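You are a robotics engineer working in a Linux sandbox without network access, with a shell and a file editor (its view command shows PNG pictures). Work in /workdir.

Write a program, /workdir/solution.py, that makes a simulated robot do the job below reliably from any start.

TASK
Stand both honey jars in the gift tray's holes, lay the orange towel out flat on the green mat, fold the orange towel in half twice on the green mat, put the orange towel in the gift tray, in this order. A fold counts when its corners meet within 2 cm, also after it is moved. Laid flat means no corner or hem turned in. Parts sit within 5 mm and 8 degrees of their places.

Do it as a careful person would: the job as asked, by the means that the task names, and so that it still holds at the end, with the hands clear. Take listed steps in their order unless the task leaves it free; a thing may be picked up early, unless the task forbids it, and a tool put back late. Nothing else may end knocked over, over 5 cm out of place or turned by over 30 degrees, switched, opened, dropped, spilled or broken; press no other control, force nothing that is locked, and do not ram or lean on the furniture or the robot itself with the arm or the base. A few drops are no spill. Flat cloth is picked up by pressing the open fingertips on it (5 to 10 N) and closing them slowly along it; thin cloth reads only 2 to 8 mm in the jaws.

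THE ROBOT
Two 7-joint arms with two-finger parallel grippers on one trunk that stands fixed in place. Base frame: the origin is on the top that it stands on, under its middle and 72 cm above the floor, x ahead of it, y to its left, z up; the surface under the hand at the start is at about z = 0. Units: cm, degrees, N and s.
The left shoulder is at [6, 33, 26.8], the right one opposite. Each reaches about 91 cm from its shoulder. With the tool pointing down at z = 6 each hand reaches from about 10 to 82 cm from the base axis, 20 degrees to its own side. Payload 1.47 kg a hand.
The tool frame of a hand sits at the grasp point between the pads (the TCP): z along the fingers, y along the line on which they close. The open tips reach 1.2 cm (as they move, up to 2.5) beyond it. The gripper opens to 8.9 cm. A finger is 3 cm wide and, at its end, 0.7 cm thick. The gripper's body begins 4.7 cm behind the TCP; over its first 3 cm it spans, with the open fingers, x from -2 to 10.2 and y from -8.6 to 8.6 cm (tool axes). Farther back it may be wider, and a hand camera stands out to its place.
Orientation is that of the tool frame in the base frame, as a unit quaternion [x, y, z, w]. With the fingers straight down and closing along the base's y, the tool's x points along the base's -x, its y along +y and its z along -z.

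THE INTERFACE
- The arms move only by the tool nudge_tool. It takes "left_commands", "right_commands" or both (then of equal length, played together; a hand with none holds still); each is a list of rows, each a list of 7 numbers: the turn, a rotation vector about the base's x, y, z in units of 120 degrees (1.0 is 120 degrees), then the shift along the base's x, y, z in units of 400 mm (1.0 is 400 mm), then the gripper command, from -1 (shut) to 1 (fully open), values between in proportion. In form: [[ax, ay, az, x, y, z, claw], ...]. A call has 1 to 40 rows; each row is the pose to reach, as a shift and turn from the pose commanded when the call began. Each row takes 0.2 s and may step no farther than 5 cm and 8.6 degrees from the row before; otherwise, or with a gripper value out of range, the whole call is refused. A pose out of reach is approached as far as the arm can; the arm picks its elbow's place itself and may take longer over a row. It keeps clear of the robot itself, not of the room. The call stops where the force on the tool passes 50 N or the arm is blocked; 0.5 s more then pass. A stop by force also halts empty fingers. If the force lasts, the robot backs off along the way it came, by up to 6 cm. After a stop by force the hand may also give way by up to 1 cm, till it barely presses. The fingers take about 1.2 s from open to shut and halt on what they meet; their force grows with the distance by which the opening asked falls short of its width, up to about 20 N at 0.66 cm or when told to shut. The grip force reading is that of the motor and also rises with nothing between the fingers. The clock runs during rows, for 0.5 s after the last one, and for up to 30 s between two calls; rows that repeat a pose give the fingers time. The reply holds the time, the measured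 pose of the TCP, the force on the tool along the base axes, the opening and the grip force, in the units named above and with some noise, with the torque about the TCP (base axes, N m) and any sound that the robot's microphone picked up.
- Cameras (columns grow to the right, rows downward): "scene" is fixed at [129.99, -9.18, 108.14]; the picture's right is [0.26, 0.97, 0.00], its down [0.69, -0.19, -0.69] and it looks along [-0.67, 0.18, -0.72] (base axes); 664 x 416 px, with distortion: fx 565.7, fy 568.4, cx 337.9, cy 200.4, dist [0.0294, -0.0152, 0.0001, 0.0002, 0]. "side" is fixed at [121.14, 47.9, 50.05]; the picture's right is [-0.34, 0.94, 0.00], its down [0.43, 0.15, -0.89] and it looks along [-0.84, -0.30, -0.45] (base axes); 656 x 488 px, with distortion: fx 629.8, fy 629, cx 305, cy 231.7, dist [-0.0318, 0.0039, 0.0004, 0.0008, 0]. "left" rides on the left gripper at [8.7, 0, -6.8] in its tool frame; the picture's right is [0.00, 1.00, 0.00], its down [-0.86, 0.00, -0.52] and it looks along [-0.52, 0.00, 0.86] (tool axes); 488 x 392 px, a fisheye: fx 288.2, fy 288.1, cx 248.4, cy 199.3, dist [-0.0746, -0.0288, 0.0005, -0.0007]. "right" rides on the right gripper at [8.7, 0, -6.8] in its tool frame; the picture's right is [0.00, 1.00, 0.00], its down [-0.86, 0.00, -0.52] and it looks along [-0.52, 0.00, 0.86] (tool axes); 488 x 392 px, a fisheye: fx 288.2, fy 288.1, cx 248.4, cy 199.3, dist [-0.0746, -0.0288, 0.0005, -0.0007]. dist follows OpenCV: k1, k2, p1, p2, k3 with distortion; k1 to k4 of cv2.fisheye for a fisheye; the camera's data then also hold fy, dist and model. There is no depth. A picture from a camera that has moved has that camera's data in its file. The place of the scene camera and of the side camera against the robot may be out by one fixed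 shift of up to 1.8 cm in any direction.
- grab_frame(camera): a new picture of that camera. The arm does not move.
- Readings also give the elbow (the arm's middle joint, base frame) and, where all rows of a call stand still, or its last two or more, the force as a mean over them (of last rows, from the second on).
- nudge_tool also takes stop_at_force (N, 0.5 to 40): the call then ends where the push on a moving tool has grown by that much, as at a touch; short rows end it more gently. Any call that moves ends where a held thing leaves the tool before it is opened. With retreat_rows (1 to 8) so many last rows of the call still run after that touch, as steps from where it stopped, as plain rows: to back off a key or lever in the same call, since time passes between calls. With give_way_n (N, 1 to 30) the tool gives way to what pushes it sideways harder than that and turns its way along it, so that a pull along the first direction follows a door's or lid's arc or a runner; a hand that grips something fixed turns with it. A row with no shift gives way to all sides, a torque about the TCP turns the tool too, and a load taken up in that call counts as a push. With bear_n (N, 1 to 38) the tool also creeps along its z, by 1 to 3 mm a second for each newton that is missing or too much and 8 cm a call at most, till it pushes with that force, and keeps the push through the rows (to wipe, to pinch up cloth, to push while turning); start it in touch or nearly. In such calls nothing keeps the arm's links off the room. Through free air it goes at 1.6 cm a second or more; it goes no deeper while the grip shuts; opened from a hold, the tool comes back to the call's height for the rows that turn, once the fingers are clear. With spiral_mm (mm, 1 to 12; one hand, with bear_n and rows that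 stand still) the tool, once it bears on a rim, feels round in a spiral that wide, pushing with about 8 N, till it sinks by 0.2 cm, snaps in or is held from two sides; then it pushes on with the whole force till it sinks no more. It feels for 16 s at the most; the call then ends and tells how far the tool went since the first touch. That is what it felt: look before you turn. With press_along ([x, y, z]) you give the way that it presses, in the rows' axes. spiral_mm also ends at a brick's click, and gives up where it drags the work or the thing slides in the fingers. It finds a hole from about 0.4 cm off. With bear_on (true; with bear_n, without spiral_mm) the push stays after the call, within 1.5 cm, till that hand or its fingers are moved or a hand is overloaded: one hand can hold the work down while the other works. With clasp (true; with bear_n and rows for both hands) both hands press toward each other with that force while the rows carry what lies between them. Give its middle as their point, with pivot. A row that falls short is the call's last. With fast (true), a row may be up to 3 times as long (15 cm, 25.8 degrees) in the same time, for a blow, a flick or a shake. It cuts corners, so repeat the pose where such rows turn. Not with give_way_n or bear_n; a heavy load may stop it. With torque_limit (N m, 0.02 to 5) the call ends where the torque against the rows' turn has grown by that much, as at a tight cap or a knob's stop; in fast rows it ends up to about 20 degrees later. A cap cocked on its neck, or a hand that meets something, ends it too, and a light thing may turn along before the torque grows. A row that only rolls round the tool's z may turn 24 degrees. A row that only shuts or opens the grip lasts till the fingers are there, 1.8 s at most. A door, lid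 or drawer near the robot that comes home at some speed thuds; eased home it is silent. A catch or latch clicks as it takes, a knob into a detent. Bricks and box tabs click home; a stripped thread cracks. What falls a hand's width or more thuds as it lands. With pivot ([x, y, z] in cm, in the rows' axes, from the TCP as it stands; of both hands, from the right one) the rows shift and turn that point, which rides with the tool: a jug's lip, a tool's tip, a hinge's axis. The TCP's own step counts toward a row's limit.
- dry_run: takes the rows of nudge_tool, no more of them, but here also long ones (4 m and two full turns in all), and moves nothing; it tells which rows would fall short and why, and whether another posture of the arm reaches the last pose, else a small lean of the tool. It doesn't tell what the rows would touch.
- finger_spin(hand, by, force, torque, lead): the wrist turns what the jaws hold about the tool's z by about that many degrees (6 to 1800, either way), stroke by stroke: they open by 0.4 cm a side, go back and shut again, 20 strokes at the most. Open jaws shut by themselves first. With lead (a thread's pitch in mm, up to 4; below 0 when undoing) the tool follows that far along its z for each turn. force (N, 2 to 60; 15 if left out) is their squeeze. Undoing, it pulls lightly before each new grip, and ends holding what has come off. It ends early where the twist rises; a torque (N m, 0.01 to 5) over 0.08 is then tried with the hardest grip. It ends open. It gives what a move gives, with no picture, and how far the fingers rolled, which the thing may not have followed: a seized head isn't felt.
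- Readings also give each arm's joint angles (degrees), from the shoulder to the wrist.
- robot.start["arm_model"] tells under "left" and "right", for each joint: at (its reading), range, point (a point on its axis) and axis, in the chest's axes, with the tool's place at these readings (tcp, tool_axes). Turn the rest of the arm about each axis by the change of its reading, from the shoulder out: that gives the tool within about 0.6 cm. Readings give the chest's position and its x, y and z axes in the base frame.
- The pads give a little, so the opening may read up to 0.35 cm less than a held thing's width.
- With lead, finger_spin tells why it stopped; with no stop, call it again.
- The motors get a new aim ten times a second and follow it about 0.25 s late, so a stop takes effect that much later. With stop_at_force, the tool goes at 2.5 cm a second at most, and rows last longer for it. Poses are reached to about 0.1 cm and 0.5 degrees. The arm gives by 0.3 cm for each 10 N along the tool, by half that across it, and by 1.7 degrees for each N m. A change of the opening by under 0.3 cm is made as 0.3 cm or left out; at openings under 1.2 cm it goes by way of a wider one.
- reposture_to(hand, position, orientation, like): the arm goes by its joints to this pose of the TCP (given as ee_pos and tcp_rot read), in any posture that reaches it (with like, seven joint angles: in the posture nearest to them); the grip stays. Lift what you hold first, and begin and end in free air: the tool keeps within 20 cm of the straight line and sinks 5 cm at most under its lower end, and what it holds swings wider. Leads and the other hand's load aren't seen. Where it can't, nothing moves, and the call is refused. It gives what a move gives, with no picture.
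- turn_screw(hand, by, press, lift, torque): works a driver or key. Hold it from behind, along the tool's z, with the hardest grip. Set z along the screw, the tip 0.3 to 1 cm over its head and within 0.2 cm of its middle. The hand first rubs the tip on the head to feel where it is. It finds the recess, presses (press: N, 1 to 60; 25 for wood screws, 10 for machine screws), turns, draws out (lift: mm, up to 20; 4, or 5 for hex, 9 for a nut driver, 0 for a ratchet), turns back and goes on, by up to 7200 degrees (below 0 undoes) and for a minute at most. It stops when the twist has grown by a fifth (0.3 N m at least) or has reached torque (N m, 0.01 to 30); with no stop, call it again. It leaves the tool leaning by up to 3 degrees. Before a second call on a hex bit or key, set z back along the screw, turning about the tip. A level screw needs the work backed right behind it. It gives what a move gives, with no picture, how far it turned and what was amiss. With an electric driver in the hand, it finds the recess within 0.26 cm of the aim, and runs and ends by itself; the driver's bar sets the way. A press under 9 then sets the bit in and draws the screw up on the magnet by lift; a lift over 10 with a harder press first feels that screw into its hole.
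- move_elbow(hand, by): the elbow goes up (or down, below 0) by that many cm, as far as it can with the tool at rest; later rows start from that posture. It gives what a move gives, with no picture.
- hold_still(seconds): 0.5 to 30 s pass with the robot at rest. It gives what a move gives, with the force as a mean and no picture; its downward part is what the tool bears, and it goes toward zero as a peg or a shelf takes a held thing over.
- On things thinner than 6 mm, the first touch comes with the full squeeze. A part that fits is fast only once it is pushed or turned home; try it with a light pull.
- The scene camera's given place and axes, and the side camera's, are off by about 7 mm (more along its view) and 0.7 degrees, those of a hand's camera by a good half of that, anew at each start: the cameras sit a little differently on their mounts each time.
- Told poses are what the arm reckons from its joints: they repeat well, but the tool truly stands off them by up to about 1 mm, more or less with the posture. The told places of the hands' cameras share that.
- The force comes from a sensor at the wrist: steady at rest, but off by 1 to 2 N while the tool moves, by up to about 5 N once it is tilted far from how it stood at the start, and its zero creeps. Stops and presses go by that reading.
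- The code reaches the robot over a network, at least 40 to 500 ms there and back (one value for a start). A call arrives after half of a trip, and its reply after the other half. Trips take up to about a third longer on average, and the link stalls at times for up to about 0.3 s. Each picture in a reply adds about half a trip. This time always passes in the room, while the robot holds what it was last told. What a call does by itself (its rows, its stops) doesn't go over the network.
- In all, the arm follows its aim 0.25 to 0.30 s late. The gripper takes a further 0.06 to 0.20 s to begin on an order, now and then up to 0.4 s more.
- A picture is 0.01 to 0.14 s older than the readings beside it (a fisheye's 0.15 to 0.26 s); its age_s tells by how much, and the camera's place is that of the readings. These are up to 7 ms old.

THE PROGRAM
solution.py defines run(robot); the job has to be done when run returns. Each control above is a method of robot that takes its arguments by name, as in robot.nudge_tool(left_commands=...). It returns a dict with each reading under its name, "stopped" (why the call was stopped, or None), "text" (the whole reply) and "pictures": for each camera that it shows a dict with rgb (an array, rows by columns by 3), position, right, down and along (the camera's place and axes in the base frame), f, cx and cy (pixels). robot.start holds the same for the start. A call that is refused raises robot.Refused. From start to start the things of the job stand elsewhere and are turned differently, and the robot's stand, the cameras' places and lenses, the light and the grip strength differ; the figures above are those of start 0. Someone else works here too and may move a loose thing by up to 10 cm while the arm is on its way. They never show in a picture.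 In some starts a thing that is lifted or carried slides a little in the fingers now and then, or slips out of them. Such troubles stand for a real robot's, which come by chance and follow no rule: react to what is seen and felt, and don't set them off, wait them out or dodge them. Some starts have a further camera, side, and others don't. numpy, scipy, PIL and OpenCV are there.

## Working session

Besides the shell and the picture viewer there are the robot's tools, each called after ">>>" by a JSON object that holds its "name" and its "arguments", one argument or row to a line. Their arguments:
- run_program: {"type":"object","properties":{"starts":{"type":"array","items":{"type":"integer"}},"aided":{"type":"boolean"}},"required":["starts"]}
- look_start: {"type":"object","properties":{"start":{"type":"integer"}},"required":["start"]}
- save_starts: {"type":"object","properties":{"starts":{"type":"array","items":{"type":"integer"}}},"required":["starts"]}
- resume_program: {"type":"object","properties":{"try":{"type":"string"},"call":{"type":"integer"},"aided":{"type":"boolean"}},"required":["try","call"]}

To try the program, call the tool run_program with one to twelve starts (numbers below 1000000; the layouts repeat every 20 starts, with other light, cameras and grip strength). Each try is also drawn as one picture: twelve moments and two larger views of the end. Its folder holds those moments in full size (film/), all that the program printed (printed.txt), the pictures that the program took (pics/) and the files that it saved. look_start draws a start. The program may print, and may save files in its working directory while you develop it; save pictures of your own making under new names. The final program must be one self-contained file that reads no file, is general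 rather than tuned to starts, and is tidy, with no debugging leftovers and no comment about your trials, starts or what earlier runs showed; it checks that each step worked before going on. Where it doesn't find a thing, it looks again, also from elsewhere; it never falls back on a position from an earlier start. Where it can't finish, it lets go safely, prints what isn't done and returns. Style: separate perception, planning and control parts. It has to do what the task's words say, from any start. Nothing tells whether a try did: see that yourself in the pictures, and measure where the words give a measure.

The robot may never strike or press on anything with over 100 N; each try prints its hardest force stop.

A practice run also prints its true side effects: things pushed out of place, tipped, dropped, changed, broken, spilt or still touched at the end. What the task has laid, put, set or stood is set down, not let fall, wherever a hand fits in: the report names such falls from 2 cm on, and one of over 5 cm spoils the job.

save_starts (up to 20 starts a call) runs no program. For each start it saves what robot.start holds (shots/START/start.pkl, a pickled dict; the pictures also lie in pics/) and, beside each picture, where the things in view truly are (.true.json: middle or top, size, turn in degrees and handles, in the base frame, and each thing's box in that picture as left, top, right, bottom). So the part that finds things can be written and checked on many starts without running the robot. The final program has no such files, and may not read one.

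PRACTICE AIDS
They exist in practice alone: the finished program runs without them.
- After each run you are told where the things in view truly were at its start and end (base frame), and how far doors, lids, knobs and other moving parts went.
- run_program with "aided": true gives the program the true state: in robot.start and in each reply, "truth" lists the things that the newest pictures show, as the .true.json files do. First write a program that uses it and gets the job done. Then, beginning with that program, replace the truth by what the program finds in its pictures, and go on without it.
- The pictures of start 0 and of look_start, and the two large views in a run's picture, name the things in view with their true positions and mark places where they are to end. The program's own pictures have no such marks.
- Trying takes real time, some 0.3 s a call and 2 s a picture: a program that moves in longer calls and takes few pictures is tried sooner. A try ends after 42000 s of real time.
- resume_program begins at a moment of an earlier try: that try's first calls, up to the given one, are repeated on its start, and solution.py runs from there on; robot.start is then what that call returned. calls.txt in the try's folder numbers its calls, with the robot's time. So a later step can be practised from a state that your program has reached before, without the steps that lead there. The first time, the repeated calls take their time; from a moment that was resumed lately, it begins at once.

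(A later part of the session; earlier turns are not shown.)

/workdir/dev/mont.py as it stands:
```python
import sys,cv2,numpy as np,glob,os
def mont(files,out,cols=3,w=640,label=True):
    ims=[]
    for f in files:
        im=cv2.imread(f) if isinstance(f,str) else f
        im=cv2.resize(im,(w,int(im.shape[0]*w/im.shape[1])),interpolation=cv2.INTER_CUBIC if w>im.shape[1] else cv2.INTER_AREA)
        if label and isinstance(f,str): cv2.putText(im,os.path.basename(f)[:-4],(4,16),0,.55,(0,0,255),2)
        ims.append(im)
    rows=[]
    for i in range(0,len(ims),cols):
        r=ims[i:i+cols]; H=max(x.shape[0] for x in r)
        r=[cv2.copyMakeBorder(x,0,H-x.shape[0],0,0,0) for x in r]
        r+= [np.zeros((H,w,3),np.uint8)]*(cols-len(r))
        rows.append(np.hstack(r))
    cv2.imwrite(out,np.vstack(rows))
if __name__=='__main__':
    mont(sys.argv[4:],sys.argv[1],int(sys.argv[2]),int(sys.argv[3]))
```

```bash
cd /workdir; cat src/d_control.py; cat dev/trace.py
```

```text
# ------------------------------------------------------------------ control

class Arms:
    """Moves the two hands along straight lines between poses and keeps the newest readings."""

    def __init__(self, robot):
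        self.robot = robot
        self.readings = dict(robot.start)
        self.aim = {}
        for hand in HANDS:
            self.aim[hand] = pose((0, 0), 0, gap=FULL_GAP)
            self.adopt_measured(hand)

    def at(self, hand):
        return np.array(self.readings[hand + '_ee_pos'], float)

    def turned(self, hand):
        return Rotation.from_quat(self.readings[hand + '_tcp_rot'])

    def tips(self, hand):
        return self.at(hand) + self.turned(hand).apply([0, 0, 2.5])

    def span(self):
        return np.linalg.norm(self.tips('left') - self.tips('right'))

    def width(self, hand):
        return self.readings[hand + '_grip_width']

    def call(self, control, **arguments):
        try:
            reply = getattr(self.robot, control)(**arguments)
        except self.robot.Refused as refusal:
            raise Setback(f'{control} was refused: {refusal}')
        self.readings.update(reply)
        return reply

    def adopt_measured(self, hand):
        self.aim[hand] = pose_of(self.at(hand), self.turned(hand), self.aim[hand][3], self.aim[hand][6])

    def commands(self, paths):
        rows = {}
        for hand, poses in paths.items():
            back = self.turned(hand).inv()
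            rows[hand + '_commands'] = [
                [*((orientation(p) * back).as_rotvec(degrees=True) / 120).tolist(),
                 *((p[:3] - self.at(hand)) / 40).tolist(),
                 float(np.clip(2 * p[6] / FULL_GAP - 1, -1, 1))] for p in poses]
        return rows

    def interpolate(self, ways, step, turn):
        """Cuts the ways, lists of poses of equal length for each hand, into rows that keep in step."""
        paths = {hand: [] for hand in ways}
        last = {hand: changed(self.aim[hand], xy=self.at(hand)[:2], z=self.at(hand)[2]) for hand in ways}
        for stops in zip(*ways.values()):
            stops = dict(zip(ways, stops))
            legs = [stops[hand] - last[hand] for hand in ways]
            count = int(np.ceil(max(max(np.linalg.norm(d[:3]) / step, (abs(d[3]) + np.linalg.norm(d[4:6])) / turn, 1)
                                    for d in legs)))
            for hand, d in zip(ways, legs):
                paths[hand] += [last[hand] + d * k / count for k in range(1, count + 1)]
            last = stops
        return paths

    def follow(self, ways, step=4.5, turn=7., **options):
        """Moves through the ways and returns why the move was stopped, or None."""
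        paths = self.interpolate(ways, step, turn)
        count = len(next(iter(paths.values())))
        for first in range(0, count, 40):
            part = {hand: poses[first:first + 40] for hand, poses in paths.items()}
            stopped = self.call('nudge_tool', **self.commands(part), **options)['stopped']
            for hand, poses in part.items():
                self.aim[hand] = poses[-1].copy()
            if stopped or 'bear_n' in options or any(self.is_off(hand) for hand in part):
                for hand in part:
                    self.adopt_measured(hand)
                return stopped or (None if 'bear_n' in options else 'fell short')
        return None

    def is_off(self, hand):
        twist = (orientation(self.aim[hand]) * self.turned(hand).inv()).magnitude()
        return np.linalg.norm(self.aim[hand][:3] - self.at(hand)) > 1.5 or np.degrees(twist) > 3

    def can_follow(self, ways):
        return 'fall short' not in self.robot.dry_run(**self.commands(self.interpolate(ways, 60., 60.)))['text']

    def reposture(self, hand, goal):
        """Goes to the pose with the elbow straight up and the wrist in the middle of its range."""
        azimuth, mirror = bearing(goal[:2] - SHOULDER[hand]), np.sign(SHOULDER[hand][1])
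        like = [-mirror * azimuth, -15., 0., 110., 0., 75., mirror * (goal[3] - azimuth - 180.)]
        self.call('reposture_to', hand=hand, position=goal[:3].tolist(),
                  orientation=orientation(goal).as_quat().tolist(), like=np.array(like).tolist())
        self.aim[hand] = changed(goal, gap=self.aim[hand][6])
        self.adopt_measured(hand)

    def contortion(self, hand):
        """How awkwardly the arm stands: over 1 with the elbow far out to one side or the wrist flipped over."""
        wrist = self.at(hand) - self.turned(hand).apply([0, 0, WRIST_TO_TOOL])
        aside = (self.readings[hand + '_elbow'][:2] - SHOULDER[hand]) @ normal(unit(wrist[:2] - SHOULDER[hand]))
        return max(abs(aside) / 24., abs(self.readings[hand + '_joint angles'][4]) / 125.)


class Hands(Arms):
    """What the hands can do with jars and cloth. A skill that doesn't work raises Setback."""

    def move(self, ways, **options):
        stopped = self.follow(ways, **options)
        if stopped:
            raise Setback(stopped)

    def is_in_the_way(self, hand, way, room):
        return distance_to_way([self.aim[other_than(hand)], *way], self.at(hand)[:2]) < room

    def travel(self, goals, height=16.):
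        """Takes empty hands to their goals over everything that stands on the table; an idle hand makes room."""
        def ways():
            return {hand: way_round(hand, self.aim[hand], goal, height) + [goal] for hand, goal in goals.items()}

        for other in set(HANDS) - set(goals):
            if self.aim[other][6] > 2. and self.is_in_the_way(other, *ways().values(), 27.):
                self.rest([other])
            elif self.is_in_the_way(other, *ways().values(), 13.):
                raise Setback('the hands are in the way of each other')
        if max(map(self.contortion, goals)) > 1. or self.follow(ways()):
            self.rest(list(goals))
            self.move(ways())

    def raise_elbows(self, hands):
        for hand in hands:
            if self.contortion(hand) > .25:
                with suppress(Setback):
                    self.call('move_elbow', hand=hand, by=15.)

    def rest(self, hands):
        """Takes empty hands aside and there, well apart, brings their arms out of any awkward posture."""
        apart = {hand: (self.at(hand) - self.at(other_than(hand)))[:2] for hand in hands}
        if any(np.linalg.norm(offset) < 16. for offset in apart.values()):
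            self.follow({hand: [changed(self.aim[hand], shift=(*7. * unit(offset), 0.))] for hand, offset in apart.items()},
                        step=.5, stop_at_force=12.)
        stuck = self.follow({hand: way_round(hand, self.aim[hand], parked(hand), 18.) for hand in hands})
        if stuck:
            for hand in sorted(hands, key=lambda hand: np.linalg.norm(self.at(hand) - parked(hand)[:3])) * 2:
                out = self.at(hand)[:2] - SHOULDER[hand]
                xy = SHOULDER[hand] + unit(out) * np.clip(np.linalg.norm(out), 28., 34.)
                self.follow({hand: [changed(self.aim[hand], z=max(self.at(hand)[2], 14.))]})
                self.follow({hand: [changed(self.aim[hand], xy=xy, z=24.)]})
                self.follow({hand: way_round(hand, self.aim[hand], parked(hand), 18.)})
        for hand in hands:
            if (stuck or self.contortion(hand) > .4) and self.at(hand)[2] > 18. and self.span() > 42.:
                with suppress(Setback):
                    self.reposture(hand, parked(hand))

    def picture(self, hand, goal, **others):
        self.travel({hand: goal, **others})
        return self.snapshot(hand)

    def snapshot(self, hand):
        return self.call('grab_frame', camera=hand)['pictures'][hand]

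    def set_gap(self, hands, gap):
        self.follow({hand: [changed(self.aim[hand], gap=gap)] * 2 for hand in hands})

    def lower(self, hand, goal, force):
        """Goes to the goal unless the hand touches something first, and tells whether it did."""
        return self.follow({hand: [goal]}, step=.5, stop_at_force=force) is not None

    def rise(self, hands, by=6.):
        up = {hand: [raised(self.aim[hand], by)] for hand in hands}
        if self.follow(up, step=by / 3):
            self.move(up, step=by / 3)

    def let_go(self, hands, gap=4.):
        self.set_gap(hands, gap)
        with suppress(Setback):
            self.rise(hands)

    def take_jar(self, hand, grip):
        self.travel({hand: raised(grip, 5.3)}, 12.)
        if self.lower(hand, grip, 5.):
            raise Setback('the fingers met something beside the jar')
        self.set_gap([hand], 0.)
        if abs(self.width(hand) - 2 * JAR_RADIUS) > .5:
            raise Setback('the jar is not in the fingers')

    def seat_jar(self, hand, seated):
        """Lowers the held jar into a hole, feeling for it if the jar lands on the rim."""
        self.lower(hand, raised(seated, -.6), 4.)
        if 1.4 < self.at(hand)[2] - seated[2] < 2.8:
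            self.follow({hand: [self.aim[hand]] * 3}, bear_n=8., spiral_mm=5., press_along=[0, 0, -1])
        if self.at(hand)[2] > seated[2] + 1.6:
            raise Setback('the jar did not go into the hole')

    def reach_down(self, poses):
        self.travel({hand: raised(p, 5.) for hand, p in poses.items()}, 12.)
        self.raise_elbows(poses)
        self.follow({hand: [raised(p, .45)] for hand, p in poses.items()}, step=.5, stop_at_force=15.)
        if any(np.linalg.norm(self.at(hand) - p[:3]) > 1.8 for hand, p in poses.items()):
            raise Setback('the fingers do not get down to the cloth')

    def bear(self, ways, force, **options):
        """Lets the fingertips' push on the cloth build up, and keeps it along the ways."""
        self.follow({hand: [self.aim[hand]] * 8 + way for hand, way in ways.items()},
                    step=.8, turn=5., bear_n=force, press_along=[0, 0, -1], **options)

    def pinch(self, grips, force=7., gathered=1.3):
        self.reach_down(grips)
        self.gather(grips, gathered, force)

    def gather(self, hands, gathered, force):
        """Presses the open fingertips on the cloth, gathers a ridge between them, shuts on it and lifts it a little."""
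        self.bear({hand: [changed(self.aim[hand], gap=gap) for gap in np.linspace(self.aim[hand][6], gathered, 7)]
                   for hand in hands}, force)
        self.set_gap(hands, 0.)
        self.rise(hands, 2.)
        self.check_held(hands)

    def pin(self, hand):
        """Holds the cloth under the fingertips down till that hand is moved again."""
        self.bear({hand: []}, 8., bear_on=True)

    def stroke(self, ways, force=4.):
        """Bears on the cloth under the fingertips, takes it along the ways and lifts off."""
        self.bear({hand: [raised(p, .45) for p in way] for hand, way in ways.items()}, force)
        self.rise(ways)

    def rub(self, ways, force=4.):
        """Reaches down to the first pose of each way and strokes slowly through the others."""
        self.reach_down({hand: way[0] for hand, way in ways.items()})
        self.stroke({hand: [p for a, b in zip(way, way[1:]) for p in np.linspace(a, b, 8)] for hand, way in ways.items()}, force)

    def holds(self, hand):
        return self.aim[hand][6] < .5 and self.width(hand) >= ONE_LAYER

    def check_held(self, hands):
        if not all(self.holds(hand) for hand in hands):
            raise Setback('the fingers are empty')

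    def put_back(self, hands):
        """Lowers the hands till they or what they hold touch down, and lets go."""
        self.follow({hand: [changed(self.aim[hand], z=3.1)] for hand in hands}, step=1., stop_at_force=4.)
        self.let_go(hands, max(4., *(self.width(hand) + 2.2 for hand in hands)))

    def carry(self, ways, step=3.):
        self.move(ways, step=step)
        self.check_held(ways)

    def stretch(self, middle, height, widest):
        """Draws the hands apart till the cloth between them is taut, or to the widest, and returns their distance."""
        self.follow(in_turn(both_hands(middle, widest, height)), step=.25, stop_at_force=2.5)
        self.check_held(HANDS)
        return self.span() - .2


# ---- development tracing
import functools, os, time, traceback
LOG=open('log.txt','w'); DEPTH=[0]; CUR={}
np.set_printoptions(precision=1,suppress=True,linewidth=250)
def log(*a): print('%6.1f'%CUR['A'].readings['time'],' '*DEPTH[0],*a,file=LOG,flush=True)
def things():
    T=CUR['A'].readings.get('truth') or []
    return T['things'] if isinstance(T,dict) else T
def tw():
    t=[t for t in things() if 'towel' in t['name']]
    return t[0] if t else None
def tws():
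    t=tw()
    if not t: return ''
    c=np.array(t['own_corners']); d=lambda i,j:round(float(np.linalg.norm(c[i]-c[j])),1)
    return 'C%s o%.2f top%.1f d%s'.replace('d%s','d%s m'+str(t['centre'][:2]).replace(' ',''))%(str(c.tolist()).replace(' ',''),t['lies_open'],t['top_z'],str([d(0,1),d(1,2),d(2,3),d(3,0),d(0,2),d(1,3)]).replace(' ',''))
def hs():
    L=CUR['A'].readings
    return ' '.join('%s%s w%.2f'%(h[0],str(np.round(L[h+'_ee_pos'],1).tolist()).replace(' ',''),L[h+'_grip_width']) for h in HANDS)
def fmt(r):
    if isinstance(r,Rectangle): return 'R(%s %.1f %s %.1f)'%(r.middle,r.turn,r.size,r.skew)
    if isinstance(r,(float,np.floating)): return '%.2f'%r
    if isinstance(r,(tuple,list)): return ' '.join(fmt(x) for x in r)
    if isinstance(r,np.ndarray): return str(r)
    return '' if r is None or not isinstance(r,(str,int,bool,np.bool_)) else str(r)
def trace(cls,name,state=True):
    f=getattr(cls,name)
    @functools.wraps(f)
    def g(*a,**k):
        DEPTH[0]+=1
        try: r=f(*a,**k)
        except Setback as e:
            DEPTH[0]-=1
            if not getattr(e,'told',0): log('!!',name,str(e)[:200],hs(),tws()); e.told=1
            raise
        DEPTH[0]-=1
        log(name,fmt(r),*((hs(),tws()) if state else ()))
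        return r
    setattr(cls,name,g)
_init=Arms.__init__
def init(s,robot): CUR['A']=s; CUR['n']=0; _init(s,robot)
Arms.__init__=init
_follow=Arms.follow
def follow(s,ways,*a,**k):
    r=_follow(s,ways,*a,**k)
    if r and 'stop_at_force' not in k: log('   stop:',r[:110],hs(),'goal',*[w[-1] for w in ways.values()],*[np.round(s.readings[h+'_joint angles']).astype(int) for h in ways])
    return r
Arms.follow=follow
for n in ('gather','stretch','let_go','stroke','take_jar','seat_jar'): trace(Hands,n)
for n in ('rectangle','flaw','sides','shortfall'): trace(Silhouette,n,False)
trace(Silhouette,'tip')
for n in ('survey','locate_tray','locate_heap','loose_jars','fill_hole','move_jar','take_long_hem','trail','smooth_corner','smooth_middle','right_jar'): trace(Job,n,False)
for n in ('spread','lift_middle','fold','pack','take_spine','fold_twice','press_out','unbend_corners','square_up','keep_towel_in','free_hands'): trace(Job,n)
import json
DATA=open('data.jsonl','w')
def rec(tag,**k):
    t=tw(); A=CUR['A']
    d=dict(tag=tag,t=A.readings['time'],cycle=CUR.get('cycle'),C=t and t['own_corners'],open=t and t['lies_open'],top=t and t['top_z'],
           tips={h:np.round(A.tips(h),2).tolist() for h in HANDS},w={h:A.width(h) for h in HANDS},**k)
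    print(json.dumps(d,default=lambda o:[*np.round(o.middle,2),round(o.turn,2),*np.round(o.size,2),round(o.skew,2)] if isinstance(o,Rectangle) else np.round(o,3).tolist()),file=DATA,flush=True)
def after(cls,name,fn):
    f=getattr(cls,name)
    def g(*a,**k):
        r=f(*a,**k); fn(r,*a,**k); return r
    setattr(cls,name,g)
after(Hands,'gather',lambda r,*a,**k: rec('gather'))
after(Hands,'carry',lambda r,*a,**k: rec('carry'))
after(Silhouette,'rectangle',lambda r,s,size: rec('rect',R=r,flaw=Silhouette.flaw.__wrapped__(s,r),size=size,miss=[s.missing(c) for c in r.corners()],pic=CUR.get('pic')))
for n in ('spread','fold','pack'): after(Job,n,lambda r,*a,n=n,**k: rec(n,R=r))
_sb=stripe_bearing
def stripe_bearing(*a): r=_sb(*a); log('stripes','%.0f'%r); return r
after(Job,'survey',lambda r,J: log('brink',J.brink-J.mat.middle[0]))
def jars(): return [t for t in things() if 'jar' in t['name']]
S=int(os.getcwd().split('start')[-1]) if 'start' in os.getcwd() else 0
after(Silhouette,'sides',lambda r,s,sheet,end: rec('sides',sides=r,R=sheet,end=end,pic=CUR.get('pic')))
after(Job,'lift_middle',lambda r,*a: rec('lift',ok=bool(r)))
import pickle
KEEP='/workdir/keep/'+os.path.basename(os.getcwd())
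_jinit=Job.__init__
def jinit(s,r): CUR['J']=s; os.makedirs(KEEP,exist_ok=True); _jinit(s,r)
Job.__init__=jinit
def keep(r,H,hand):
    J=CUR.get('J')
    if not J or J.mat is None: return
    CUR['pic']=n='%s/%06.1f'%(KEEP,H.readings['time']); cv2.imwrite(n+'.jpg',r['rgb'][:,:,::-1],[1,97,cv2.IMWRITE_JPEG_SAMPLING_FACTOR,cv2.IMWRITE_JPEG_SAMPLING_FACTOR_444])
    pickle.dump(dict(cam={k:v for k,v in r.items() if k!='rgb'},hand=hand,mounts=J.mounts,mat=vars(J.mat),tray=J.tray and vars(J.tray),brink=J.brink,aim=H.aim,call=CUR['n'],truth=things()),open(n+'.pkl','wb'))
after(Hands,'snapshot',keep)
after(Arms,'call',lambda *a,**k: CUR.update(n=CUR['n']+1))
_run=run
def run(robot):
    try: _run(robot)
    except Exception: traceback.print_exc(file=LOG); LOG.flush(); raise
    log('END',hs(),tws(),'cpu',round(time.process_time()))

_rep=Arms.reposture
def rep(s,h,g): log('reposture',h,np.round(s.readings[h+'_joint angles']).astype(int)); _rep(s,h,g)
Arms.reposture=rep
_fj=fit_jar
def fit_jar(v,*a):
    r=_fj(v,*a)
    if len(v)>1: log('lying',fmt(r),[(t['centre'],t['tilt']) for t in jars() if np.linalg.norm(a[0]-t['centre'][:2])<12])
    return r
```

```bash
cd /workdir; cat src/b_perception.py
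```

```text
# --------------------------------------------------------------- perception

@dataclass
class Rectangle:
    """A rectangle on the table; one of cloth may be out of square by its skew."""
    middle: np.ndarray
    turn: float
    size: np.ndarray
    skew: float = 0.

    def axes(self):
        return np.array([heading(self.turn), heading(self.turn + 90 + self.skew)])

    def local(self, xy):
        return (xy - self.middle) @ np.linalg.inv(self.axes())

    def place(self, x, y):
        return self.middle + np.array([x, y]) @ self.axes()

    def outside(self, xy):
        """How far points lie beyond the nearest side; below zero inside."""
        return (np.abs(self.local(xy)) - self.size / 2).max(-1)

    def corners(self):
        return np.array([self.place(*(self.size / 2 * s)) for s in ((-1, -1), (1, -1), (1, 1), (-1, 1))])

    def crosswise(self):
        """The same rectangle with its own x where its y was."""
        return Rectangle(self.middle, self.turn + 90. + self.skew, self.size[::-1], -self.skew)

    @staticmethod
    def around(points):
        middle, size, turn = cv2.minAreaRect(np.float32(points))
        upright = nearest_turn(turn, 0., 90.)
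        return Rectangle(np.array(middle), upright, np.array(size[::-1] if round((upright - turn) / 90) % 2 else size))


class View:
    """A picture of a hand's fisheye camera, taken with open fingers; mount corrects the camera's told place."""

    def __init__(self, picture, mount=np.zeros(6)):
        self.picture = picture
        told = np.array([picture['right'], picture['down'], picture['along']], float)
        self.origin = np.array(picture['position'], float) + mount[:3] @ told
        self.axes = Rotation.from_rotvec(mount[3:], degrees=True).as_matrix() @ told
        self.focus = np.array([picture['f'], picture['fy']])
        self.centre = np.array([picture['cx'], picture['cy']])

    def bend(self, angle):
        return angle * np.polyval([*self.picture['dist'][3::-1], 1.], angle ** 2)

    def pixels(self, points):
        d = (points - self.origin) @ self.axes.T
        off = np.linalg.norm(d[..., :2], axis=-1, keepdims=True) + 1e-9
        return self.centre + self.focus * d[..., :2] / off * self.bend(np.minimum(np.arctan2(off, d[..., 2:]), 1.2))

    def on_level(self, pixels, z=0.):
        d = (pixels - self.centre) / self.focus
        off = np.linalg.norm(d, axis=-1, keepdims=True) + 1e-9
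        angles = np.linspace(0, 1.2, 240)
        rays = np.concatenate([d / off * np.tan(np.interp(off, self.bend(angles), angles)), np.ones_like(off)], -1)
        rays = rays @ self.axes
        return self.origin[:2] + rays[..., :2] * (z - self.origin[2]) / np.minimum(rays[..., 2:], -1e-3)

    def shows(self, pixels):
        """Whether the pixels lie in the picture and clear of the hand's own fingers and body."""
        across, down = np.moveaxis(pixels - self.centre, -1, 0)
        framed = ((pixels > 2) & (pixels < np.array(self.picture['rgb'].shape[1::-1]) - 3)).all(-1)
        return framed & (np.hypot(across, down) < 245) & (down < 142) & ((down < 36) | (np.abs(across) < 72))


class Plan:
    """A view redrawn as seen from straight above, true to scale for what lies at the height z."""

    def __init__(self, view, middle, reach, z=0., cell=.15):
        steps = np.arange(-reach, reach, cell)
        self.cell, self.z, self.first = cell, z, np.asarray(middle) - reach
        self.xy = np.stack(np.meshgrid(steps, steps), -1) + middle
        pixels = view.pixels(np.dstack([self.xy, np.full(self.xy.shape[:2], z)]))
        self.seen = view.shows(pixels)
        self.rgb = cv2.remap(np.float32(view.picture['rgb']), np.float32(pixels), None, cv2.INTER_LINEAR)

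    def disc(self, width):
        return cv2.getStructuringElement(cv2.MORPH_ELLIPSE, (int(width / self.cell) | 1,) * 2)

    def morph(self, mask, how, width):
        return cv2.morphologyEx(np.uint8(mask), how, self.disc(width)) > 0

    def blur(self, image, width):
        return cv2.GaussianBlur(np.float32(image), (0, 0), width / self.cell)

    def outline(self, mask):
        return self.first + self.cell * largest_outline(mask)


def largest_outline(mask):
    outlines = cv2.findContours(np.uint8(mask), cv2.RETR_EXTERNAL, cv2.CHAIN_APPROX_NONE)[0]
    return max(outlines, key=cv2.contourArea)[:, 0].astype(float) if outlines else np.zeros((0, 2))


def is_green(rgb, white=1.03):
    """white is the ratio of green to red that white things have in this light."""
    red, green, blue = np.moveaxis(np.float32(rgb), -1, 0)
    return (green > 1.2 * white * red + 3) & (green > 1.02 * blue + 2)


def warmth(rgb):
    """Near 0 for white and grey, about 0.25 for pale wood, over 0.5 for orange and gold."""
    return (rgb[..., 0] - rgb[..., 2]) / (rgb[..., 0] + rgb[..., 2] + 10.)


def is_orange(rgb):
    return (warmth(rgb) > .38) & (rgb[..., 0] > 1.25 * rgb[..., 1])


def snap_to_edge(rgb, pixels):
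    """Moves pixels near an edge of the mat's green to the steepest place of that edge."""
    red = cv2.GaussianBlur(np.float32(rgb[..., 0]), (0, 0), .9)
    slope = np.dstack([cv2.Sobel(red, cv2.CV_32F, 1, 0), cv2.Sobel(red, cv2.CV_32F, 0, 1)])
    offsets = np.linspace(-2.5, 2.5, 11)
    for _ in range(2):
        across = cv2.remap(slope, np.float32(pixels[None]), None, cv2.INTER_LINEAR)[0]
        across /= np.linalg.norm(across, axis=1, keepdims=True) + 1e-6
        samples = cv2.remap(slope, np.float32(pixels + offsets[:, None, None] * across), None, cv2.INTER_LINEAR)
        weight = np.maximum((samples * across).sum(-1), 0) ** 3 + 1e-6
        pixels = pixels + (offsets @ weight / weight.sum(0))[:, None] * across
    return pixels


def mat_edge(view):
    """Pixels on the outline of the green area."""
    pixels = largest_outline(is_green(cv2.GaussianBlur(view.picture['rgb'], (0, 0), .8)))[::4]
    pixels = pixels[view.shows(pixels)]
    return snap_to_edge(view.picture['rgb'], pixels) if len(pixels) else pixels


def mat_points(view):
    return view.on_level(mat_edge(view))


def rough_mat(view):
    points = mat_points(view)
    return Rectangle.around(points) if len(points) > 60 else None


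def fit_mat(pictures, mat):
    """Fits the mat's sides and the cameras' mounts to one another; pictures is a list of (hand, picture)."""
    edges = [mat_edge(View(picture)) for _, picture in pictures]

    def unpack(p):
        return Rectangle(p[:2], p[2], p[3:5]), dict(zip(HANDS, p[5:].reshape(2, 6)))

    def misfit(p):
        sides, mounts = unpack(p)
        return [sides.outside(View(picture, mounts[hand]).on_level(edge))
                for (hand, picture), edge in zip(pictures, edges)]

    p = np.r_[mat.middle, mat.turn, mat.size, np.zeros(12)]
    size = np.sort(MAT_SIZE)[np.argsort(mat.size)]
    for slack in (3., 1., .5, .25):
        p = least_squares(lambda q: np.r_[slack * np.tanh(np.concatenate(misfit(q)) / slack), 6. * (q[3:5] - size), 1.5 * q[5:]],
                          p, max_nfev=12).x
    return unpack(p)


def find_brink(view, mat):
    """The x at which the table ends, beyond the mat."""
    first = mat.middle[0] + mat.size[0] / 2 + .7
    plan = Plan(view, (first + 6., mat.middle[1]), 6., cell=.1)
    steps = np.linalg.norm(np.diff(np.median(plan.blur(plan.rgb, .2), axis=0), axis=0), axis=1)
    return first + plan.cell * (steps.argmax() + .5)


def edge_directions(plan):
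    """For each cell twice the direction of its edge, as a complex number of size 1 where the edge is clear."""
    shades = np.log(plan.blur(plan.rgb, plan.cell) + 8)
    slope = cv2.Sobel(shades, cv2.CV_32F, 1, 0) + 1j * cv2.Sobel(shades, cv2.CV_32F, 0, 1)
    edges = (slope ** 2).sum(-1)
    return edges / (np.abs(edges) + .05) * plan.seen


def ring(radius, middle=(0., 0.)):
    """A drawing of a circle: its points and their normals as complex numbers."""
    spokes = np.exp(2j * np.pi * np.arange(0, 1, .01 / radius))
    return complex(*middle) + radius * spokes, spokes


def frame(size, middle=(0., 0.)):
    corners = Rectangle(np.array(middle), 0., np.array(size)).corners() @ [1, 1j]
    sides = [np.linspace(a, b, int(8 * abs(b - a))) for a, b in zip(corners, np.roll(corners, -1))]
    return np.concatenate(sides), np.concatenate([np.full(len(s), 1j * np.exp(1j * np.angle(s[1] - s[0]))) for s in sides])


def match(plan, edges, points, normals):
    """How well a drawing fits the edges at each cell, from -1 to 1."""
    half = int(np.abs(np.r_[points.real, points.imag]).max() / plan.cell) + 4
    stencil = np.zeros((2 * half + 1,) * 2, complex)
    cells = np.int32(np.round([points.imag / plan.cell, points.real / plan.cell])) + half
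    np.add.at(stencil, tuple(cells), normals ** 2 / len(points))
    return sum(cv2.filter2D(np.float32(part(edges)), -1, plan.blur(part(stencil), .9 * plan.cell),
                            borderType=cv2.BORDER_CONSTANT) for part in (np.real, np.imag))


def best_fit(plan, fit, step):
    """The highest score that fit(turn) gives to any cell, with its place and turn."""
    def best_of(turns):
        scores = ((fit(turn), turn) for turn in turns)
        score, turn = max(scores, key=lambda pair: pair[0].max())
        return score.max(), plan.xy[np.unravel_index(score.argmax(), score.shape)], turn

    return best_of(best_of(range(-180, 180, step))[2] + step * np.linspace(-.6, .6, 11))


def circles(plan, radius, least):
    """Middles of round edges of about that radius and how clear they are, the clearest first."""
    edges = edge_directions(plan)
    score = np.max([match(plan, edges, *ring(radius + more)) for more in (-.12, 0., .12)], axis=0)
    peaks = np.argwhere((score > least) & (score >= cv2.dilate(score, plan.disc(4 * radius))))
    found = []
    for row, column in sorted(peaks, key=lambda peak: -score[tuple(peak)]):
        top = np.s_[max(row - 3, 0):row + 4, max(column - 3, 0):column + 4]
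        weight = np.maximum(score[top] - .85 * score[row, column], 0)
        found.append((np.tensordot(weight, plan.xy[top], 2) / weight.sum(), score[row, column]))
    return found


def find_tray(view):
    """The tray by its rim and its holes, which lie at its own minus x end; None if it isn't seen well."""
    plan = Plan(view, view.origin[:2], 45., TRAY_RIM - .3, .35)
    edges = edge_directions(plan)
    parts = [frame(TRAY_SIZE)] + [ring(HOLE_RADIUS, hole) for hole in HOLES]
    points, normals = (np.concatenate(part) for part in zip(*parts))

    def fit(turn):
        spin = np.exp(1j * np.radians(turn))
        return match(plan, edges, points * spin, normals * spin)

    score, middle, turn = best_fit(plan, fit, 4)
    tray = Rectangle(middle, turn, TRAY_SIZE)
    wooden = np.mean(warmth(plan.rgb[plan.seen & (tray.outside(plan.xy) < 0)]) > .03) > .7
    return tray if score > .5 and wooden else None


def find_compartment(view, rough):
    """The tray's compartment by the edges of its floor and of its rim, from close above."""
    spin, score = np.exp(1j * np.radians(rough.turn)), 0.
    for z, wall in ((TRAY_FLOOR, 0.), (TRAY_RIM, 0.), (TRAY_RIM, .8)):
        plan = Plan(view, rough.middle, 20., z)
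        score += match(plan, edge_directions(plan), *(part * spin for part in frame(COMPARTMENT_SIZE + 2 * wall))) / 3
    if score.max() < .45:
        raise Setback('the tray is not where it was')
    return replace(rough, middle=plan.xy[np.unravel_index(score.argmax(), score.shape)])


def find_hole(view, near):
    found = circles(Plan(view, near, 5., HOLE_RIM, .1), HOLE_RADIUS, .52)
    return next((hole for hole, _ in found if np.linalg.norm(hole - near) < 1.2), None)


def find_lids(view, near, reach, z=JAR_HEIGHT):
    """Middles of golden lids at the height z. One that is pale with glare has to be the clearer in outline."""
    plan = Plan(view, near, reach, z, .1 if reach < 16 else .15)
    lids = []
    for middle, clarity in circles(plan, LID_RADIUS, .42):
        red, green, blue = plan.blur(plan.rgb, .15)[np.linalg.norm(plan.xy - middle, axis=-1) < .8 * LID_RADIUS].T + 1
        yellowness, redness = np.median(green / blue), np.median(red / green)
        if (yellowness > 1.08 and .85 < redness < 1.38 and np.std(red / green) < .11
                and clarity > np.interp(yellowness / redness ** 1.5, [1., 1.2, 1.65], [.78, .66, .42])):
            lids.append(middle)
    return lids


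def find_standing_jars(views, near, reach):
    """Where all the views agree that a lid is at the height of a standing jar's."""
    lids = (find_lids(view, near, reach + 3., JAR_HEIGHT + TRAY_FLOOR / 2) for view in views)
    return [np.mean(same, axis=0) for same in product(*lids) if np.ptp(same, axis=0).max() < .9]


def honey_and_gold(plan):
    """How much each cell looks like honey and like a lid, from 0 to 1."""
    warm, red = plan.seen * warmth(plan.rgb), plan.rgb[..., 0] + 1.
    yellow = np.interp(plan.rgb[..., 1] / red, [.68, .84], [0., 1.])
    bright = np.interp(red / np.percentile(red, 80), [.4, .6], [0., 1.])
    return np.interp(warm, [.42, .66], [0., 1.]) * (1 - yellow) * bright, np.interp(warm, [.25, .47], [0., 1.]) * yellow


def jar_drawing(lid_first):
    """Starts and ends of strokes along a jar's edges, spots on its honey and spots on its lid.

    z is the jar's axis and x faces the viewer, who sees either its lid or its base.
    """
    def circle(angles, heights, radius):
        return np.array([[*(radius * heading(angle)), z] for angle in angles for z in heights])

    def edges(by):
        front, whole = np.arange(-85, 90, 17) + 10 * by, np.arange(0, 360, 12) + 10 * by
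        return np.r_[circle(whole if lid_first else front, [3.8], LID_RADIUS), circle(front, [2.6], LID_RADIUS),
                     circle(front, [1.8], 2.35), circle(front if lid_first else whole, [-3.5], 2.35),
                     circle((-85, 85), np.linspace(-3.2, 1.5, 12) + by, 2.4)]

    face, flank = np.arange(0, 360, 45), np.linspace(-60, 60, 8)
    honey = circle(flank, [-2.], 2.4) if lid_first else circle(face, [-3.5], 1.6)
    lid = circle(face, [3.8], 1.6) if lid_first else circle(flank, [3.4], LID_RADIUS)
    return edges(-.1), edges(.1), np.r_[honey, circle(flank, (-3., 0.), 2.4)], np.r_[lid, circle(flank, [3.2], LID_RADIUS)]


def fit_jar(views, near, reach, standing):
    """The middle of a jar that rests any way up near that place, and its axis toward the lid; or None."""
    plans = [Plan(view, near, reach + 10., 4.5, .14) for view in views]
    cues = [plan.blur(np.dstack([edges.real, edges.imag, *honey_and_gold(plan)]), .2)
            for plan, edges in zip(plans, map(edge_directions, plans))]
    drawings = np.array([np.concatenate(jar_drawing(lid_first)) for lid_first in (False, True)])
    parts = np.cumsum([len(part) for part in jar_drawing(True)])[:-1]

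    def score(view, plan, cue, middle, axis):
        sight = view.origin - middle
        side, points = unit(np.cross(axis, sight)), drawings[np.int8((sight * axis).sum(1) > 0)]
        rays = points @ np.stack([np.cross(side, axis), side, axis], 1) - sight[:, None]
        xy = view.origin[:2] + rays[..., :2] * (plan.z - view.origin[2]) / rays[..., 2:]
        seen = cv2.remap(cue, np.float32((xy - plan.first) / plan.cell), None, cv2.INTER_LINEAR)
        starts, ends, honey, lid = np.split(np.dstack([seen, xy]), parts, 1)
        edges = -(starts[..., :2] @ [1, 1j] * (unit((ends - starts)[..., 4:]) @ [1, -1j]) ** 2).real
        return edges.mean(1) + .7 * np.sqrt(honey[..., 2].mean(1) * lid[..., 3].mean(1))

    def misfit(p):
        middle, axis = p[:3].T, unit(p[3:].T)
        taken = sum(np.linalg.norm(middle[:, :2] - jar, axis=1) < 4.5 for jar in standing)
        sunk = JAR_HEIGHT / 2 * np.abs(axis[:, 2]) + JAR_RADIUS * np.hypot(*axis[:, :2].T) > middle[:, 2] + .7
        return taken + sunk - np.mean([score(*each, middle, axis) for each in zip(views, plans, cues)], axis=0)

    bounds = [*zip(near - reach, near + reach), (2.2, 7.8), (-1., 1.), (-1., 1.), (-1., 1.)]
    best = min((differential_evolution(misfit, bounds, maxiter=70, popsize=40, seed=seed, polish=False,
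                                       updating='deferred', vectorized=True) for seed in range(len(views))),
               key=lambda fit: fit.fun)
    return (best.x[:3], unit(best.x[3:])) if best.fun < -.65 else None


def find_stray_jars(view, standing):
    """Roughly where jars seem to rest, any way up, apart from the standing ones."""
    plan = Plan(view, view.origin[:2], 36., JAR_HEIGHT / 2, .25)
    density = plan.blur(sum(honey_and_gold(plan)), 1.5)
    for jar in standing:
        density[np.linalg.norm(plan.xy - view.on_level(view.pixels(np.r_[jar, JAR_GRIP]), plan.z), axis=-1) < 4.5] = 0.
    peaks = (density > .2) & (density >= cv2.dilate(density, plan.disc(7.)))
    fits = (fit_jar([view], near, 3., standing) for near in plan.xy[peaks][np.argsort(-density[peaks])][:4])
    return [fit[0][:2] for fit in fits if fit]


def find_heap(view, mat, tray):
    """The place where orange stripes lie thickest on the table, or None."""
    plan = Plan(view, view.origin[:2], 45., 2., .25)
    warm = warmth(plan.blur(plan.rgb, .2))
    pale_or_green = (warm < .22) & (plan.rgb.max(-1) > 45) & plan.seen
    table = plan.morph(plan.morph(pale_or_green, cv2.MORPH_OPEN, .8), cv2.MORPH_CLOSE, 5.)
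    stripes = is_orange(plan.rgb) & table & plan.seen & (tray.outside(plan.xy) > 2.5) & (mat.outside(plan.xy) < 30)
    density = plan.blur(stripes, 3.)
    return plan.xy[np.unravel_index(density.argmax(), density.shape)] if density.max() > .08 else None


def clear_of_robot(xy):
    return np.min([np.linalg.norm(xy - foot, axis=-1) for foot in FEET], axis=0) - FOOT_RADIUS


def stripe_bearing(view, xy):
    """The bearing of the towel's stripes round that place, from -90 to 90; they run along its long hems."""
    return np.degrees(np.angle(-edge_directions(Plan(view, xy, 3.5, 1.)).sum())) / 2


class Silhouette:
    """The outline of the towel, from the cells of a plan that it covers; edge is the part that is seen sharply."""

    def __init__(self, plan, cloth, sharp):
        cells = largest_outline(cloth).astype(int)
        self.outline = plan.first + plan.cell * cells
        self.inside, self.warmth = plan.xy[cloth], warmth(plan.rgb[cloth])
        self.edge = self.outline[sharp[cells[:, 1], cells[:, 0]]]
        if len(self.edge) < 80:
            raise Setback('the towel is not where it should be')

    def tip(self, direction):
        """The point that sticks out farthest in that direction, and the way from it into the cloth."""
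        tip = self.outline[np.argmax(self.outline @ direction)]
        return tip, unit(self.inside[np.linalg.norm(self.inside - tip, axis=1) < 4.5].mean(0) - tip)

    def rectangle(self, size):
        """The rectangle of about that size that fits the edge best."""
        rough = Rectangle.around(self.outline)

        def unpack(p):
            return Rectangle(p[:2], p[2], p[3:5], p[5])

        def misfit(p):
            return np.r_[unpack(p).outside(self.edge), .7 * (p[3:5] - size), .1 * p[5]]

        return unpack(least_squares(misfit, np.r_[rough.middle, rough.turn, rough.size, 0.], loss='soft_l1', f_scale=.2).x)

    def disregard(self, xy, reach):
        self.edge = self.edge[np.linalg.norm(self.edge - xy, axis=1) > reach]

    def missing(self, corner):
        return np.linalg.norm(self.outline - corner, axis=1).min()

    def flaw(self, sheet):
        """How far the towel's edge strays from the rectangle at most."""
        return np.abs(sheet.outside(self.edge)).max()

    def sides(self, sheet, end):
        """How far the towel reaches to the right and to the left of the sheet's middle line, at its end -1 or 1."""
        x, y = sheet.local(self.edge).T
        y = y[np.abs(x - end * (sheet.size[0] / 2 - 2.5)) < 3.]
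        return np.array([-y.min(initial=0.), y.max(initial=0.)])

    def stripe_phase(self, xy, inward):
        """Where the top layer's stripes lie, going inward from that point of a long hem, as a complex number."""
        depth, along = ((self.inside - xy) @ np.c_[inward, normal(inward)]).T
        window = (np.abs(depth - STRIPE_PITCH) < STRIPE_PITCH / 2) & (np.abs(along) < 1.2)
        if not window.any():
            raise Setback('the towel is out of shape')
        return (self.warmth[window] - self.warmth[window].mean()) @ np.exp(2j * np.pi * depth[window] / STRIPE_PITCH)

    def shortfall(self, packet, end, hem_phase):
        """How far a packet's top or bottom layer ends short of its open side, at its end -1 or 1.

        The top layer shows it by its stripes. The bottom one is as long as what the top one leaves of the width.
        """
        sides = self.sides(packet, end)
        phase = self.stripe_phase(packet.place(end * (packet.size[0] / 2 - 2.), -sides[0]), packet.axes()[1])
        top = (np.angle(phase / hem_phase, deg=True) / 360 * STRIPE_PITCH + 1.) % STRIPE_PITCH - 1.
        return top, 2 * sides.sum() - top - TOWEL_WIDTH


def towel_on_mat(view, mat, brink, z=.3):
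    """The towel's silhouette: on the mat what isn't green, beside it what is striped."""
    plan = Plan(view, mat.middle, 32., z)
    rgb = plan.blur(plan.rgb, .12)
    clear = plan.seen & (clear_of_robot(plan.xy) > .8) & (plan.xy[..., 0] > SHOULDER['left'][0] + 2.)
    field = clear & (mat.outside(plan.xy) < -.5)
    beside = clear & ~field & (plan.xy < [brink - .5, mat.middle[1] + 20.]).all(-1) & (plan.xy[..., 0] > 15.)
    red, green, _ = np.r_[rgb[field & ~is_green(rgb) & ~is_orange(rgb)], np.ones((1, 3))].T
    cloth = plan.morph(field & ~is_green(rgb, np.median(green / (red + .01))), cv2.MORPH_OPEN, .7)
    cloth &= plan.morph(plan.morph(cloth, cv2.MORPH_OPEN, 1.7), cv2.MORPH_DILATE, 3.5)
    stripes = plan.morph(beside & is_orange(rgb), cv2.MORPH_OPEN, .4)
    cloth |= beside & plan.morph(cloth | stripes, cv2.MORPH_CLOSE, 8.)
    towel = Silhouette(plan, cloth, plan.morph(field, cv2.MORPH_ERODE, .5))
    pixels = view.pixels(np.c_[towel.edge, np.full(len(towel.edge), z)])
    towel.edge = view.on_level(snap_to_edge(view.picture['rgb'], pixels), z)
    return towel


def towel_in_tray(view, compartment):
    """The towel's silhouette: what is paler or redder than the tray's wooden floor."""
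    plan = Plan(view, compartment.middle, 19., TRAY_FLOOR + .6)
    shade = np.log(plan.blur(plan.rgb, .12) + 5.) @ [1., -1., 0.]
    floor = plan.seen & (compartment.outside(plan.xy) < -.2)
    white, orange = np.percentile(shade[floor], [10, 95])
    share = (shade - white) / max(orange - white, .2)
    wood = np.median(np.r_[share[floor & (np.abs(share - .4) < .25)], .35])
    cloth = plan.morph(floor & (share < .4 * wood), cv2.MORPH_OPEN, .6)
    cloth |= floor & plan.morph(cloth, cv2.MORPH_DILATE, 7.) & (share > .52 + .48 * wood)
    return Silhouette(plan, plan.morph(plan.morph(cloth, cv2.MORPH_CLOSE, 1.8), cv2.MORPH_OPEN, .9), floor)


def is_even(sides):
    """Whether a doubled sheet, lifted a little by its middle line, has drawn in all its layers alike at both ends."""
    return np.abs(np.diff(sides)).max() < 1.5 and np.all(np.max(sides, axis=1) < TOWEL_WIDTH / 2 - np.array([.75, 2.15]))


def hems_meet(cloth, folded):
    """Whether the short hems of a towel folded once lie on one another: else it is longer, or wider at their end."""
    length = max(cloth.sides(folded.crosswise(), end).sum() for end in (-1, 1))
    return 2 * length < TOWEL_LENGTH + 1.5 and cloth.sides(folded, 1).sum() < TOWEL_WIDTH + 1.6


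def is_neat(cloth, folded, size):
    """Whether the layers of a folded towel cover one another: any that is out of place adds to the outline."""
    return cloth.flaw(folded) < 1.3 and np.abs(folded.size - size).max() < 1.
```

```bash
cd /workdir; awk '$1>560 && $1<620' runs/117_start172/log.txt | cut -c1-330; echo; grep -n "locate_tray\|locate_heap\|!!" runs/117_start169/log.txt | cut -c1-200; cat dev/pk.py; cat dev/lib.py | head -60
```

```text
 562.8   let_go  l[44.2,19.8,2.6] w0.00 r[67.4,-12.9,9.3] w4.00 C[[63.3,-15.7,-6.9],[43.2,-15.9,1.0],[42.0,25.1,0.4],[65.6,23.3,-6.5]] o0.78 top1.1 d[21.6,41.0,24.7,39.1,46.6,45.8] m[55.9,3.7]
 577.1   stroke  l[27.6,20.5,8.5] w0.00 r[27.7,-11.5,8.5] w0.00 C[[56.5,-16.7,0.1],[26.7,-15.1,1.0],[25.4,25.9,0.4],[55.5,24.8,1.8]] o1.00 top1.8 d[29.9,41.0,30.2,41.5,52.7,49.2] m[40.8,4.5]
 580.7   rectangle R([40.8  4.5] 0.4 [31.7 43.3] -0.5)
 580.7   flaw 1.32
 590.1       stop: stopped in row 4 (left hand): the force on the tool passed its limit at 61 N (the readings are from after the  l[26.5,13.6,2.6] w0.00 r[26.4,-8.2,2.9] w0.00 goal [ 26.4  13.8   3.  180.4   0.    0.    0. ] [ 15  -9  32 167  13  21  35]
 596.9    stroke  l[26.5,13.6,2.6] w0.00 r[26.3,-18.7,8.5] w0.00 C[[57.1,-20.1,0.1],[27.3,-21.6,1.0],[24.7,19.6,0.6],[52.2,20.9,1.9]] o0.95 top2.0 d[29.9,41.3,27.6,41.3,51.2,49.3] m[39.7,-0.6]
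 598.3   smooth_corner 
 613.6    stroke  l[55.5,13.9,2.6] w0.00 r[55.2,-18.6,8.5] w0.00 C[[56.8,-21.1,0.1],[27.3,-21.6,1.0],[23.0,19.2,0.4],[52.8,20.5,1.8]] o0.98 top1.8 d[29.5,41.0,29.9,41.8,52.6,49.2] m[39.8,-0.9]
 615.2   smooth_corner 

5:  41.4  locate_tray 
7:  56.9    !! take_jar the fingers met something beside the jar l[35.3,31.8,9.6] w6.99 r[31.0,-51.2,27.9] w8.88 C[[28.7,-26.2,0.6],[30.3,-17.8,0.1],[51.4,-11.7,0.7],[35.2,-21.2,5.6]] o0.20 top5.6 d[8
10:  66.0   locate_tray 
26: 165.3    locate_heap [ 43.  -11.8]
34: 257.7    !! gather the fingers are empty l[35.8,37.0,29.0] w0.27 r[28.4,11.0,4.3] w0.03 C[[35.5,35.4,26.1],[35.3,25.4,1.7],[29.8,7.4,0.6],[33.8,25.1,0.1]] o0.23 top27.8 d[26.4,18.9,18.2,28.0,38.3,
51: 373.2  !! spread the towel does not lie flat l[26.6,14.5,37.4] w8.88 r[30.9,-51.2,28.0] w8.88 C[[49.0,31.8,0.3],[18.4,29.2,0.8],[18.3,-4.6,0.5],[48.8,-3.3,0.1]] o0.88 top1.7 d[30.7,33.8,30.5,35.1,
57: 391.8    locate_heap [35.6  3. ]
76: 556.7   !! take_long_hem the hands do not hold a long hem l[32.8,22.6,8.5] w0.24 r[31.0,-51.2,27.9] w8.88 C[[35.1,22.6,6.8],[23.8,12.8,0.1],[30.3,-9.4,0.1],[30.7,-8.3,3.5]] o0.24 top7.3 d[16.4,23.
96: 686.5  !! spread the towel does not lie flat l[26.6,14.5,37.5] w8.88 r[31.0,-51.2,28.0] w8.85 C[[49.5,33.1,0.8],[20.1,27.3,0.6],[18.4,-4.9,0.1],[49.0,-3.8,0.1]] o0.90 top1.5 d[30.0,32.2,30.6,36.9,
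101: 697.2    locate_heap [33.8 21.5]
170:1142.5   locate_tray 
203:1246.8  !! pack the towel does not lie neatly in the tray l[32.1,52.7,22.4] w8.88 r[46.0,-6.1,22.2] w3.96 C[[28.5,44.4,0.6],[29.0,44.2,1.4],[28.6,44.0,1.2],[28.8,44.1,0.8]] o0.23 top3.9 d[1.0,0.5,
207:1272.8     locate_tray 
208:1276.0    locate_heap [37.5 52.4]
223:1417.5    !! gather the fingers are empty l[46.9,19.5,4.6] w0.09 r[25.0,-10.0,3.3] w0.33 C[[36.7,4.4,0.1],[25.9,-9.9,0.1],[49.0,19.4,0.1],[23.0,31.6,0.1]] o0.66 top3.4 d[17.9,37.3,28.7,30.5,19.4,4
242:1540.1  !! spread the towel does not lie flat l[26.4,16.7,37.4] w8.88 r[31.0,-51.2,28.0] w8.88 C[[16.2,1.4,0.4],[46.4,-0.2,0.1],[48.6,41.9,0.1],[20.3,37.7,0.1]] o0.94 top1.6 d[30.2,42.2,28.6,36.5,
"""pk.py RUN : true corners (top layer first) of folded states, inward from the fitted outline"""
exec(open('/workdir/dev/lib.py').read())
for run in sys.argv[1:]:
  for f in sorted(glob.glob(f'/workdir/runs/{run}_start*/data.jsonl')):
    o=None; last=0; L=[l.split() for l in open(f.replace('data.jsonl','log.txt')) if 'shortfall' in l]
    for r in map(json.loads,open(f)):
        C=np.array(r['C'])
        if r['tag']=='spread': o=[np.argmax((C-C.mean(0))[:,:2]@s) for s in ((-1,1),(-1,-1),(1,-1),(1,1))]; last=0
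        if r['tag']!='rect' or np.prod(r['size'])>1000 or o is None: continue
        p=np.array(r['R']); R=Rectangle(p[:2],p[2],p[3:5],p[5]); sf=[w[2:4] for w in L if abs(float(w[0])-r['t'])<.2][:1]
        if np.prod(r['size'])<500 and not sf: continue
        if np.prod(r['size'])>500 and last>500 and last<1000: continue
        last=np.prod(r['size'])
        print(f.split('start')[1][:3],int(r['t']),'F1' if last>500 else 'F2',*['(%4.1f %4.1f z%3.1f)'%(*(R.size/2-np.abs(R.local(t[:2]))),t[2]) for t in C[o]],*sum(sf,[]))
import glob,json,sys,os,time
for f in ('a_head','b_perception','c_planning','d_control'):
    if os.path.exists(f'/workdir/src/{f}.py'): exec(open(f'/workdir/src/{f}.py').read())
sys.path.insert(0,'/workdir/dev')
from mont import mont
def load(path):
    d=json.load(open(path[:-4]+'.json')); d['rgb']=cv2.imread(path)[:,:,::-1].copy(); return d
def truth(s):
    T=[]
    for f in glob.glob(f'/workdir/shots/{s%20}/pics/*.true.json'): T+=json.load(open(f))['things']
    g=lambda n,k:[np.array(x) for x in {tuple(t[k][:2]) for t in T if n in t['name'] and k in t}]
    return dict(mat=g('mat','top')[0],jars=g('jar','centre'),tray=g('tray','centre')[0],heap=g('towel','centre')[0])
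def show(plan): 
    im=np.uint8(np.clip(plan.rgb,0,255))[:,:,::-1].copy(); im[~plan.seen]//=3; return im
def px(plan,xy): return tuple(np.round((np.array(xy)-plan.first)/plan.cell).astype(int).tolist())
np.set_printoptions(precision=2,suppress=True,linewidth=200)

import pickle
def kept(n):
    n=n[:-4] if n[-4:] in('.jpg','.pkl') else n
    d=pickle.load(open(n+'.pkl','rb')); d['cam']['rgb']=cv2.imread(n+'.jpg')[:,:,::-1].copy()
    d['view']=View(d['cam'],d['mounts'][d['hand']]); d['mat']=Rectangle(**d['mat']); d['tray']=d['tray'] and Rectangle(**d['tray'])
    d['C']=next((np.array(t['own_corners']) for t in d['truth'] if 'towel' in t['name']),None); return d
def kept_at(run,s,t): return kept(max(f for f in glob.glob(f'/workdir/keep/{run}_start{s}/*.jpg') if float(os.path.basename(f)[:-4])<=t+1.))
def ray(v,p):
    d=(np.array(p,float)-v.centre)/v.focus; off=np.linalg.norm(d); A=np.linspace(0,1.2,240); return unit(np.r_[d/off*np.tan(np.interp(off,v.bend(A),A)),1.]@v.axes)
def tri(*vp):
    M=[np.eye(3)-np.outer(ray(v,p),ray(v,p)) for v,p in vp]; x=np.linalg.solve(sum(M),sum(m@v.origin for m,(v,p) in zip(M,vp))); return x,np.linalg.norm(M[0]@(x-vp[0][0].origin))
```

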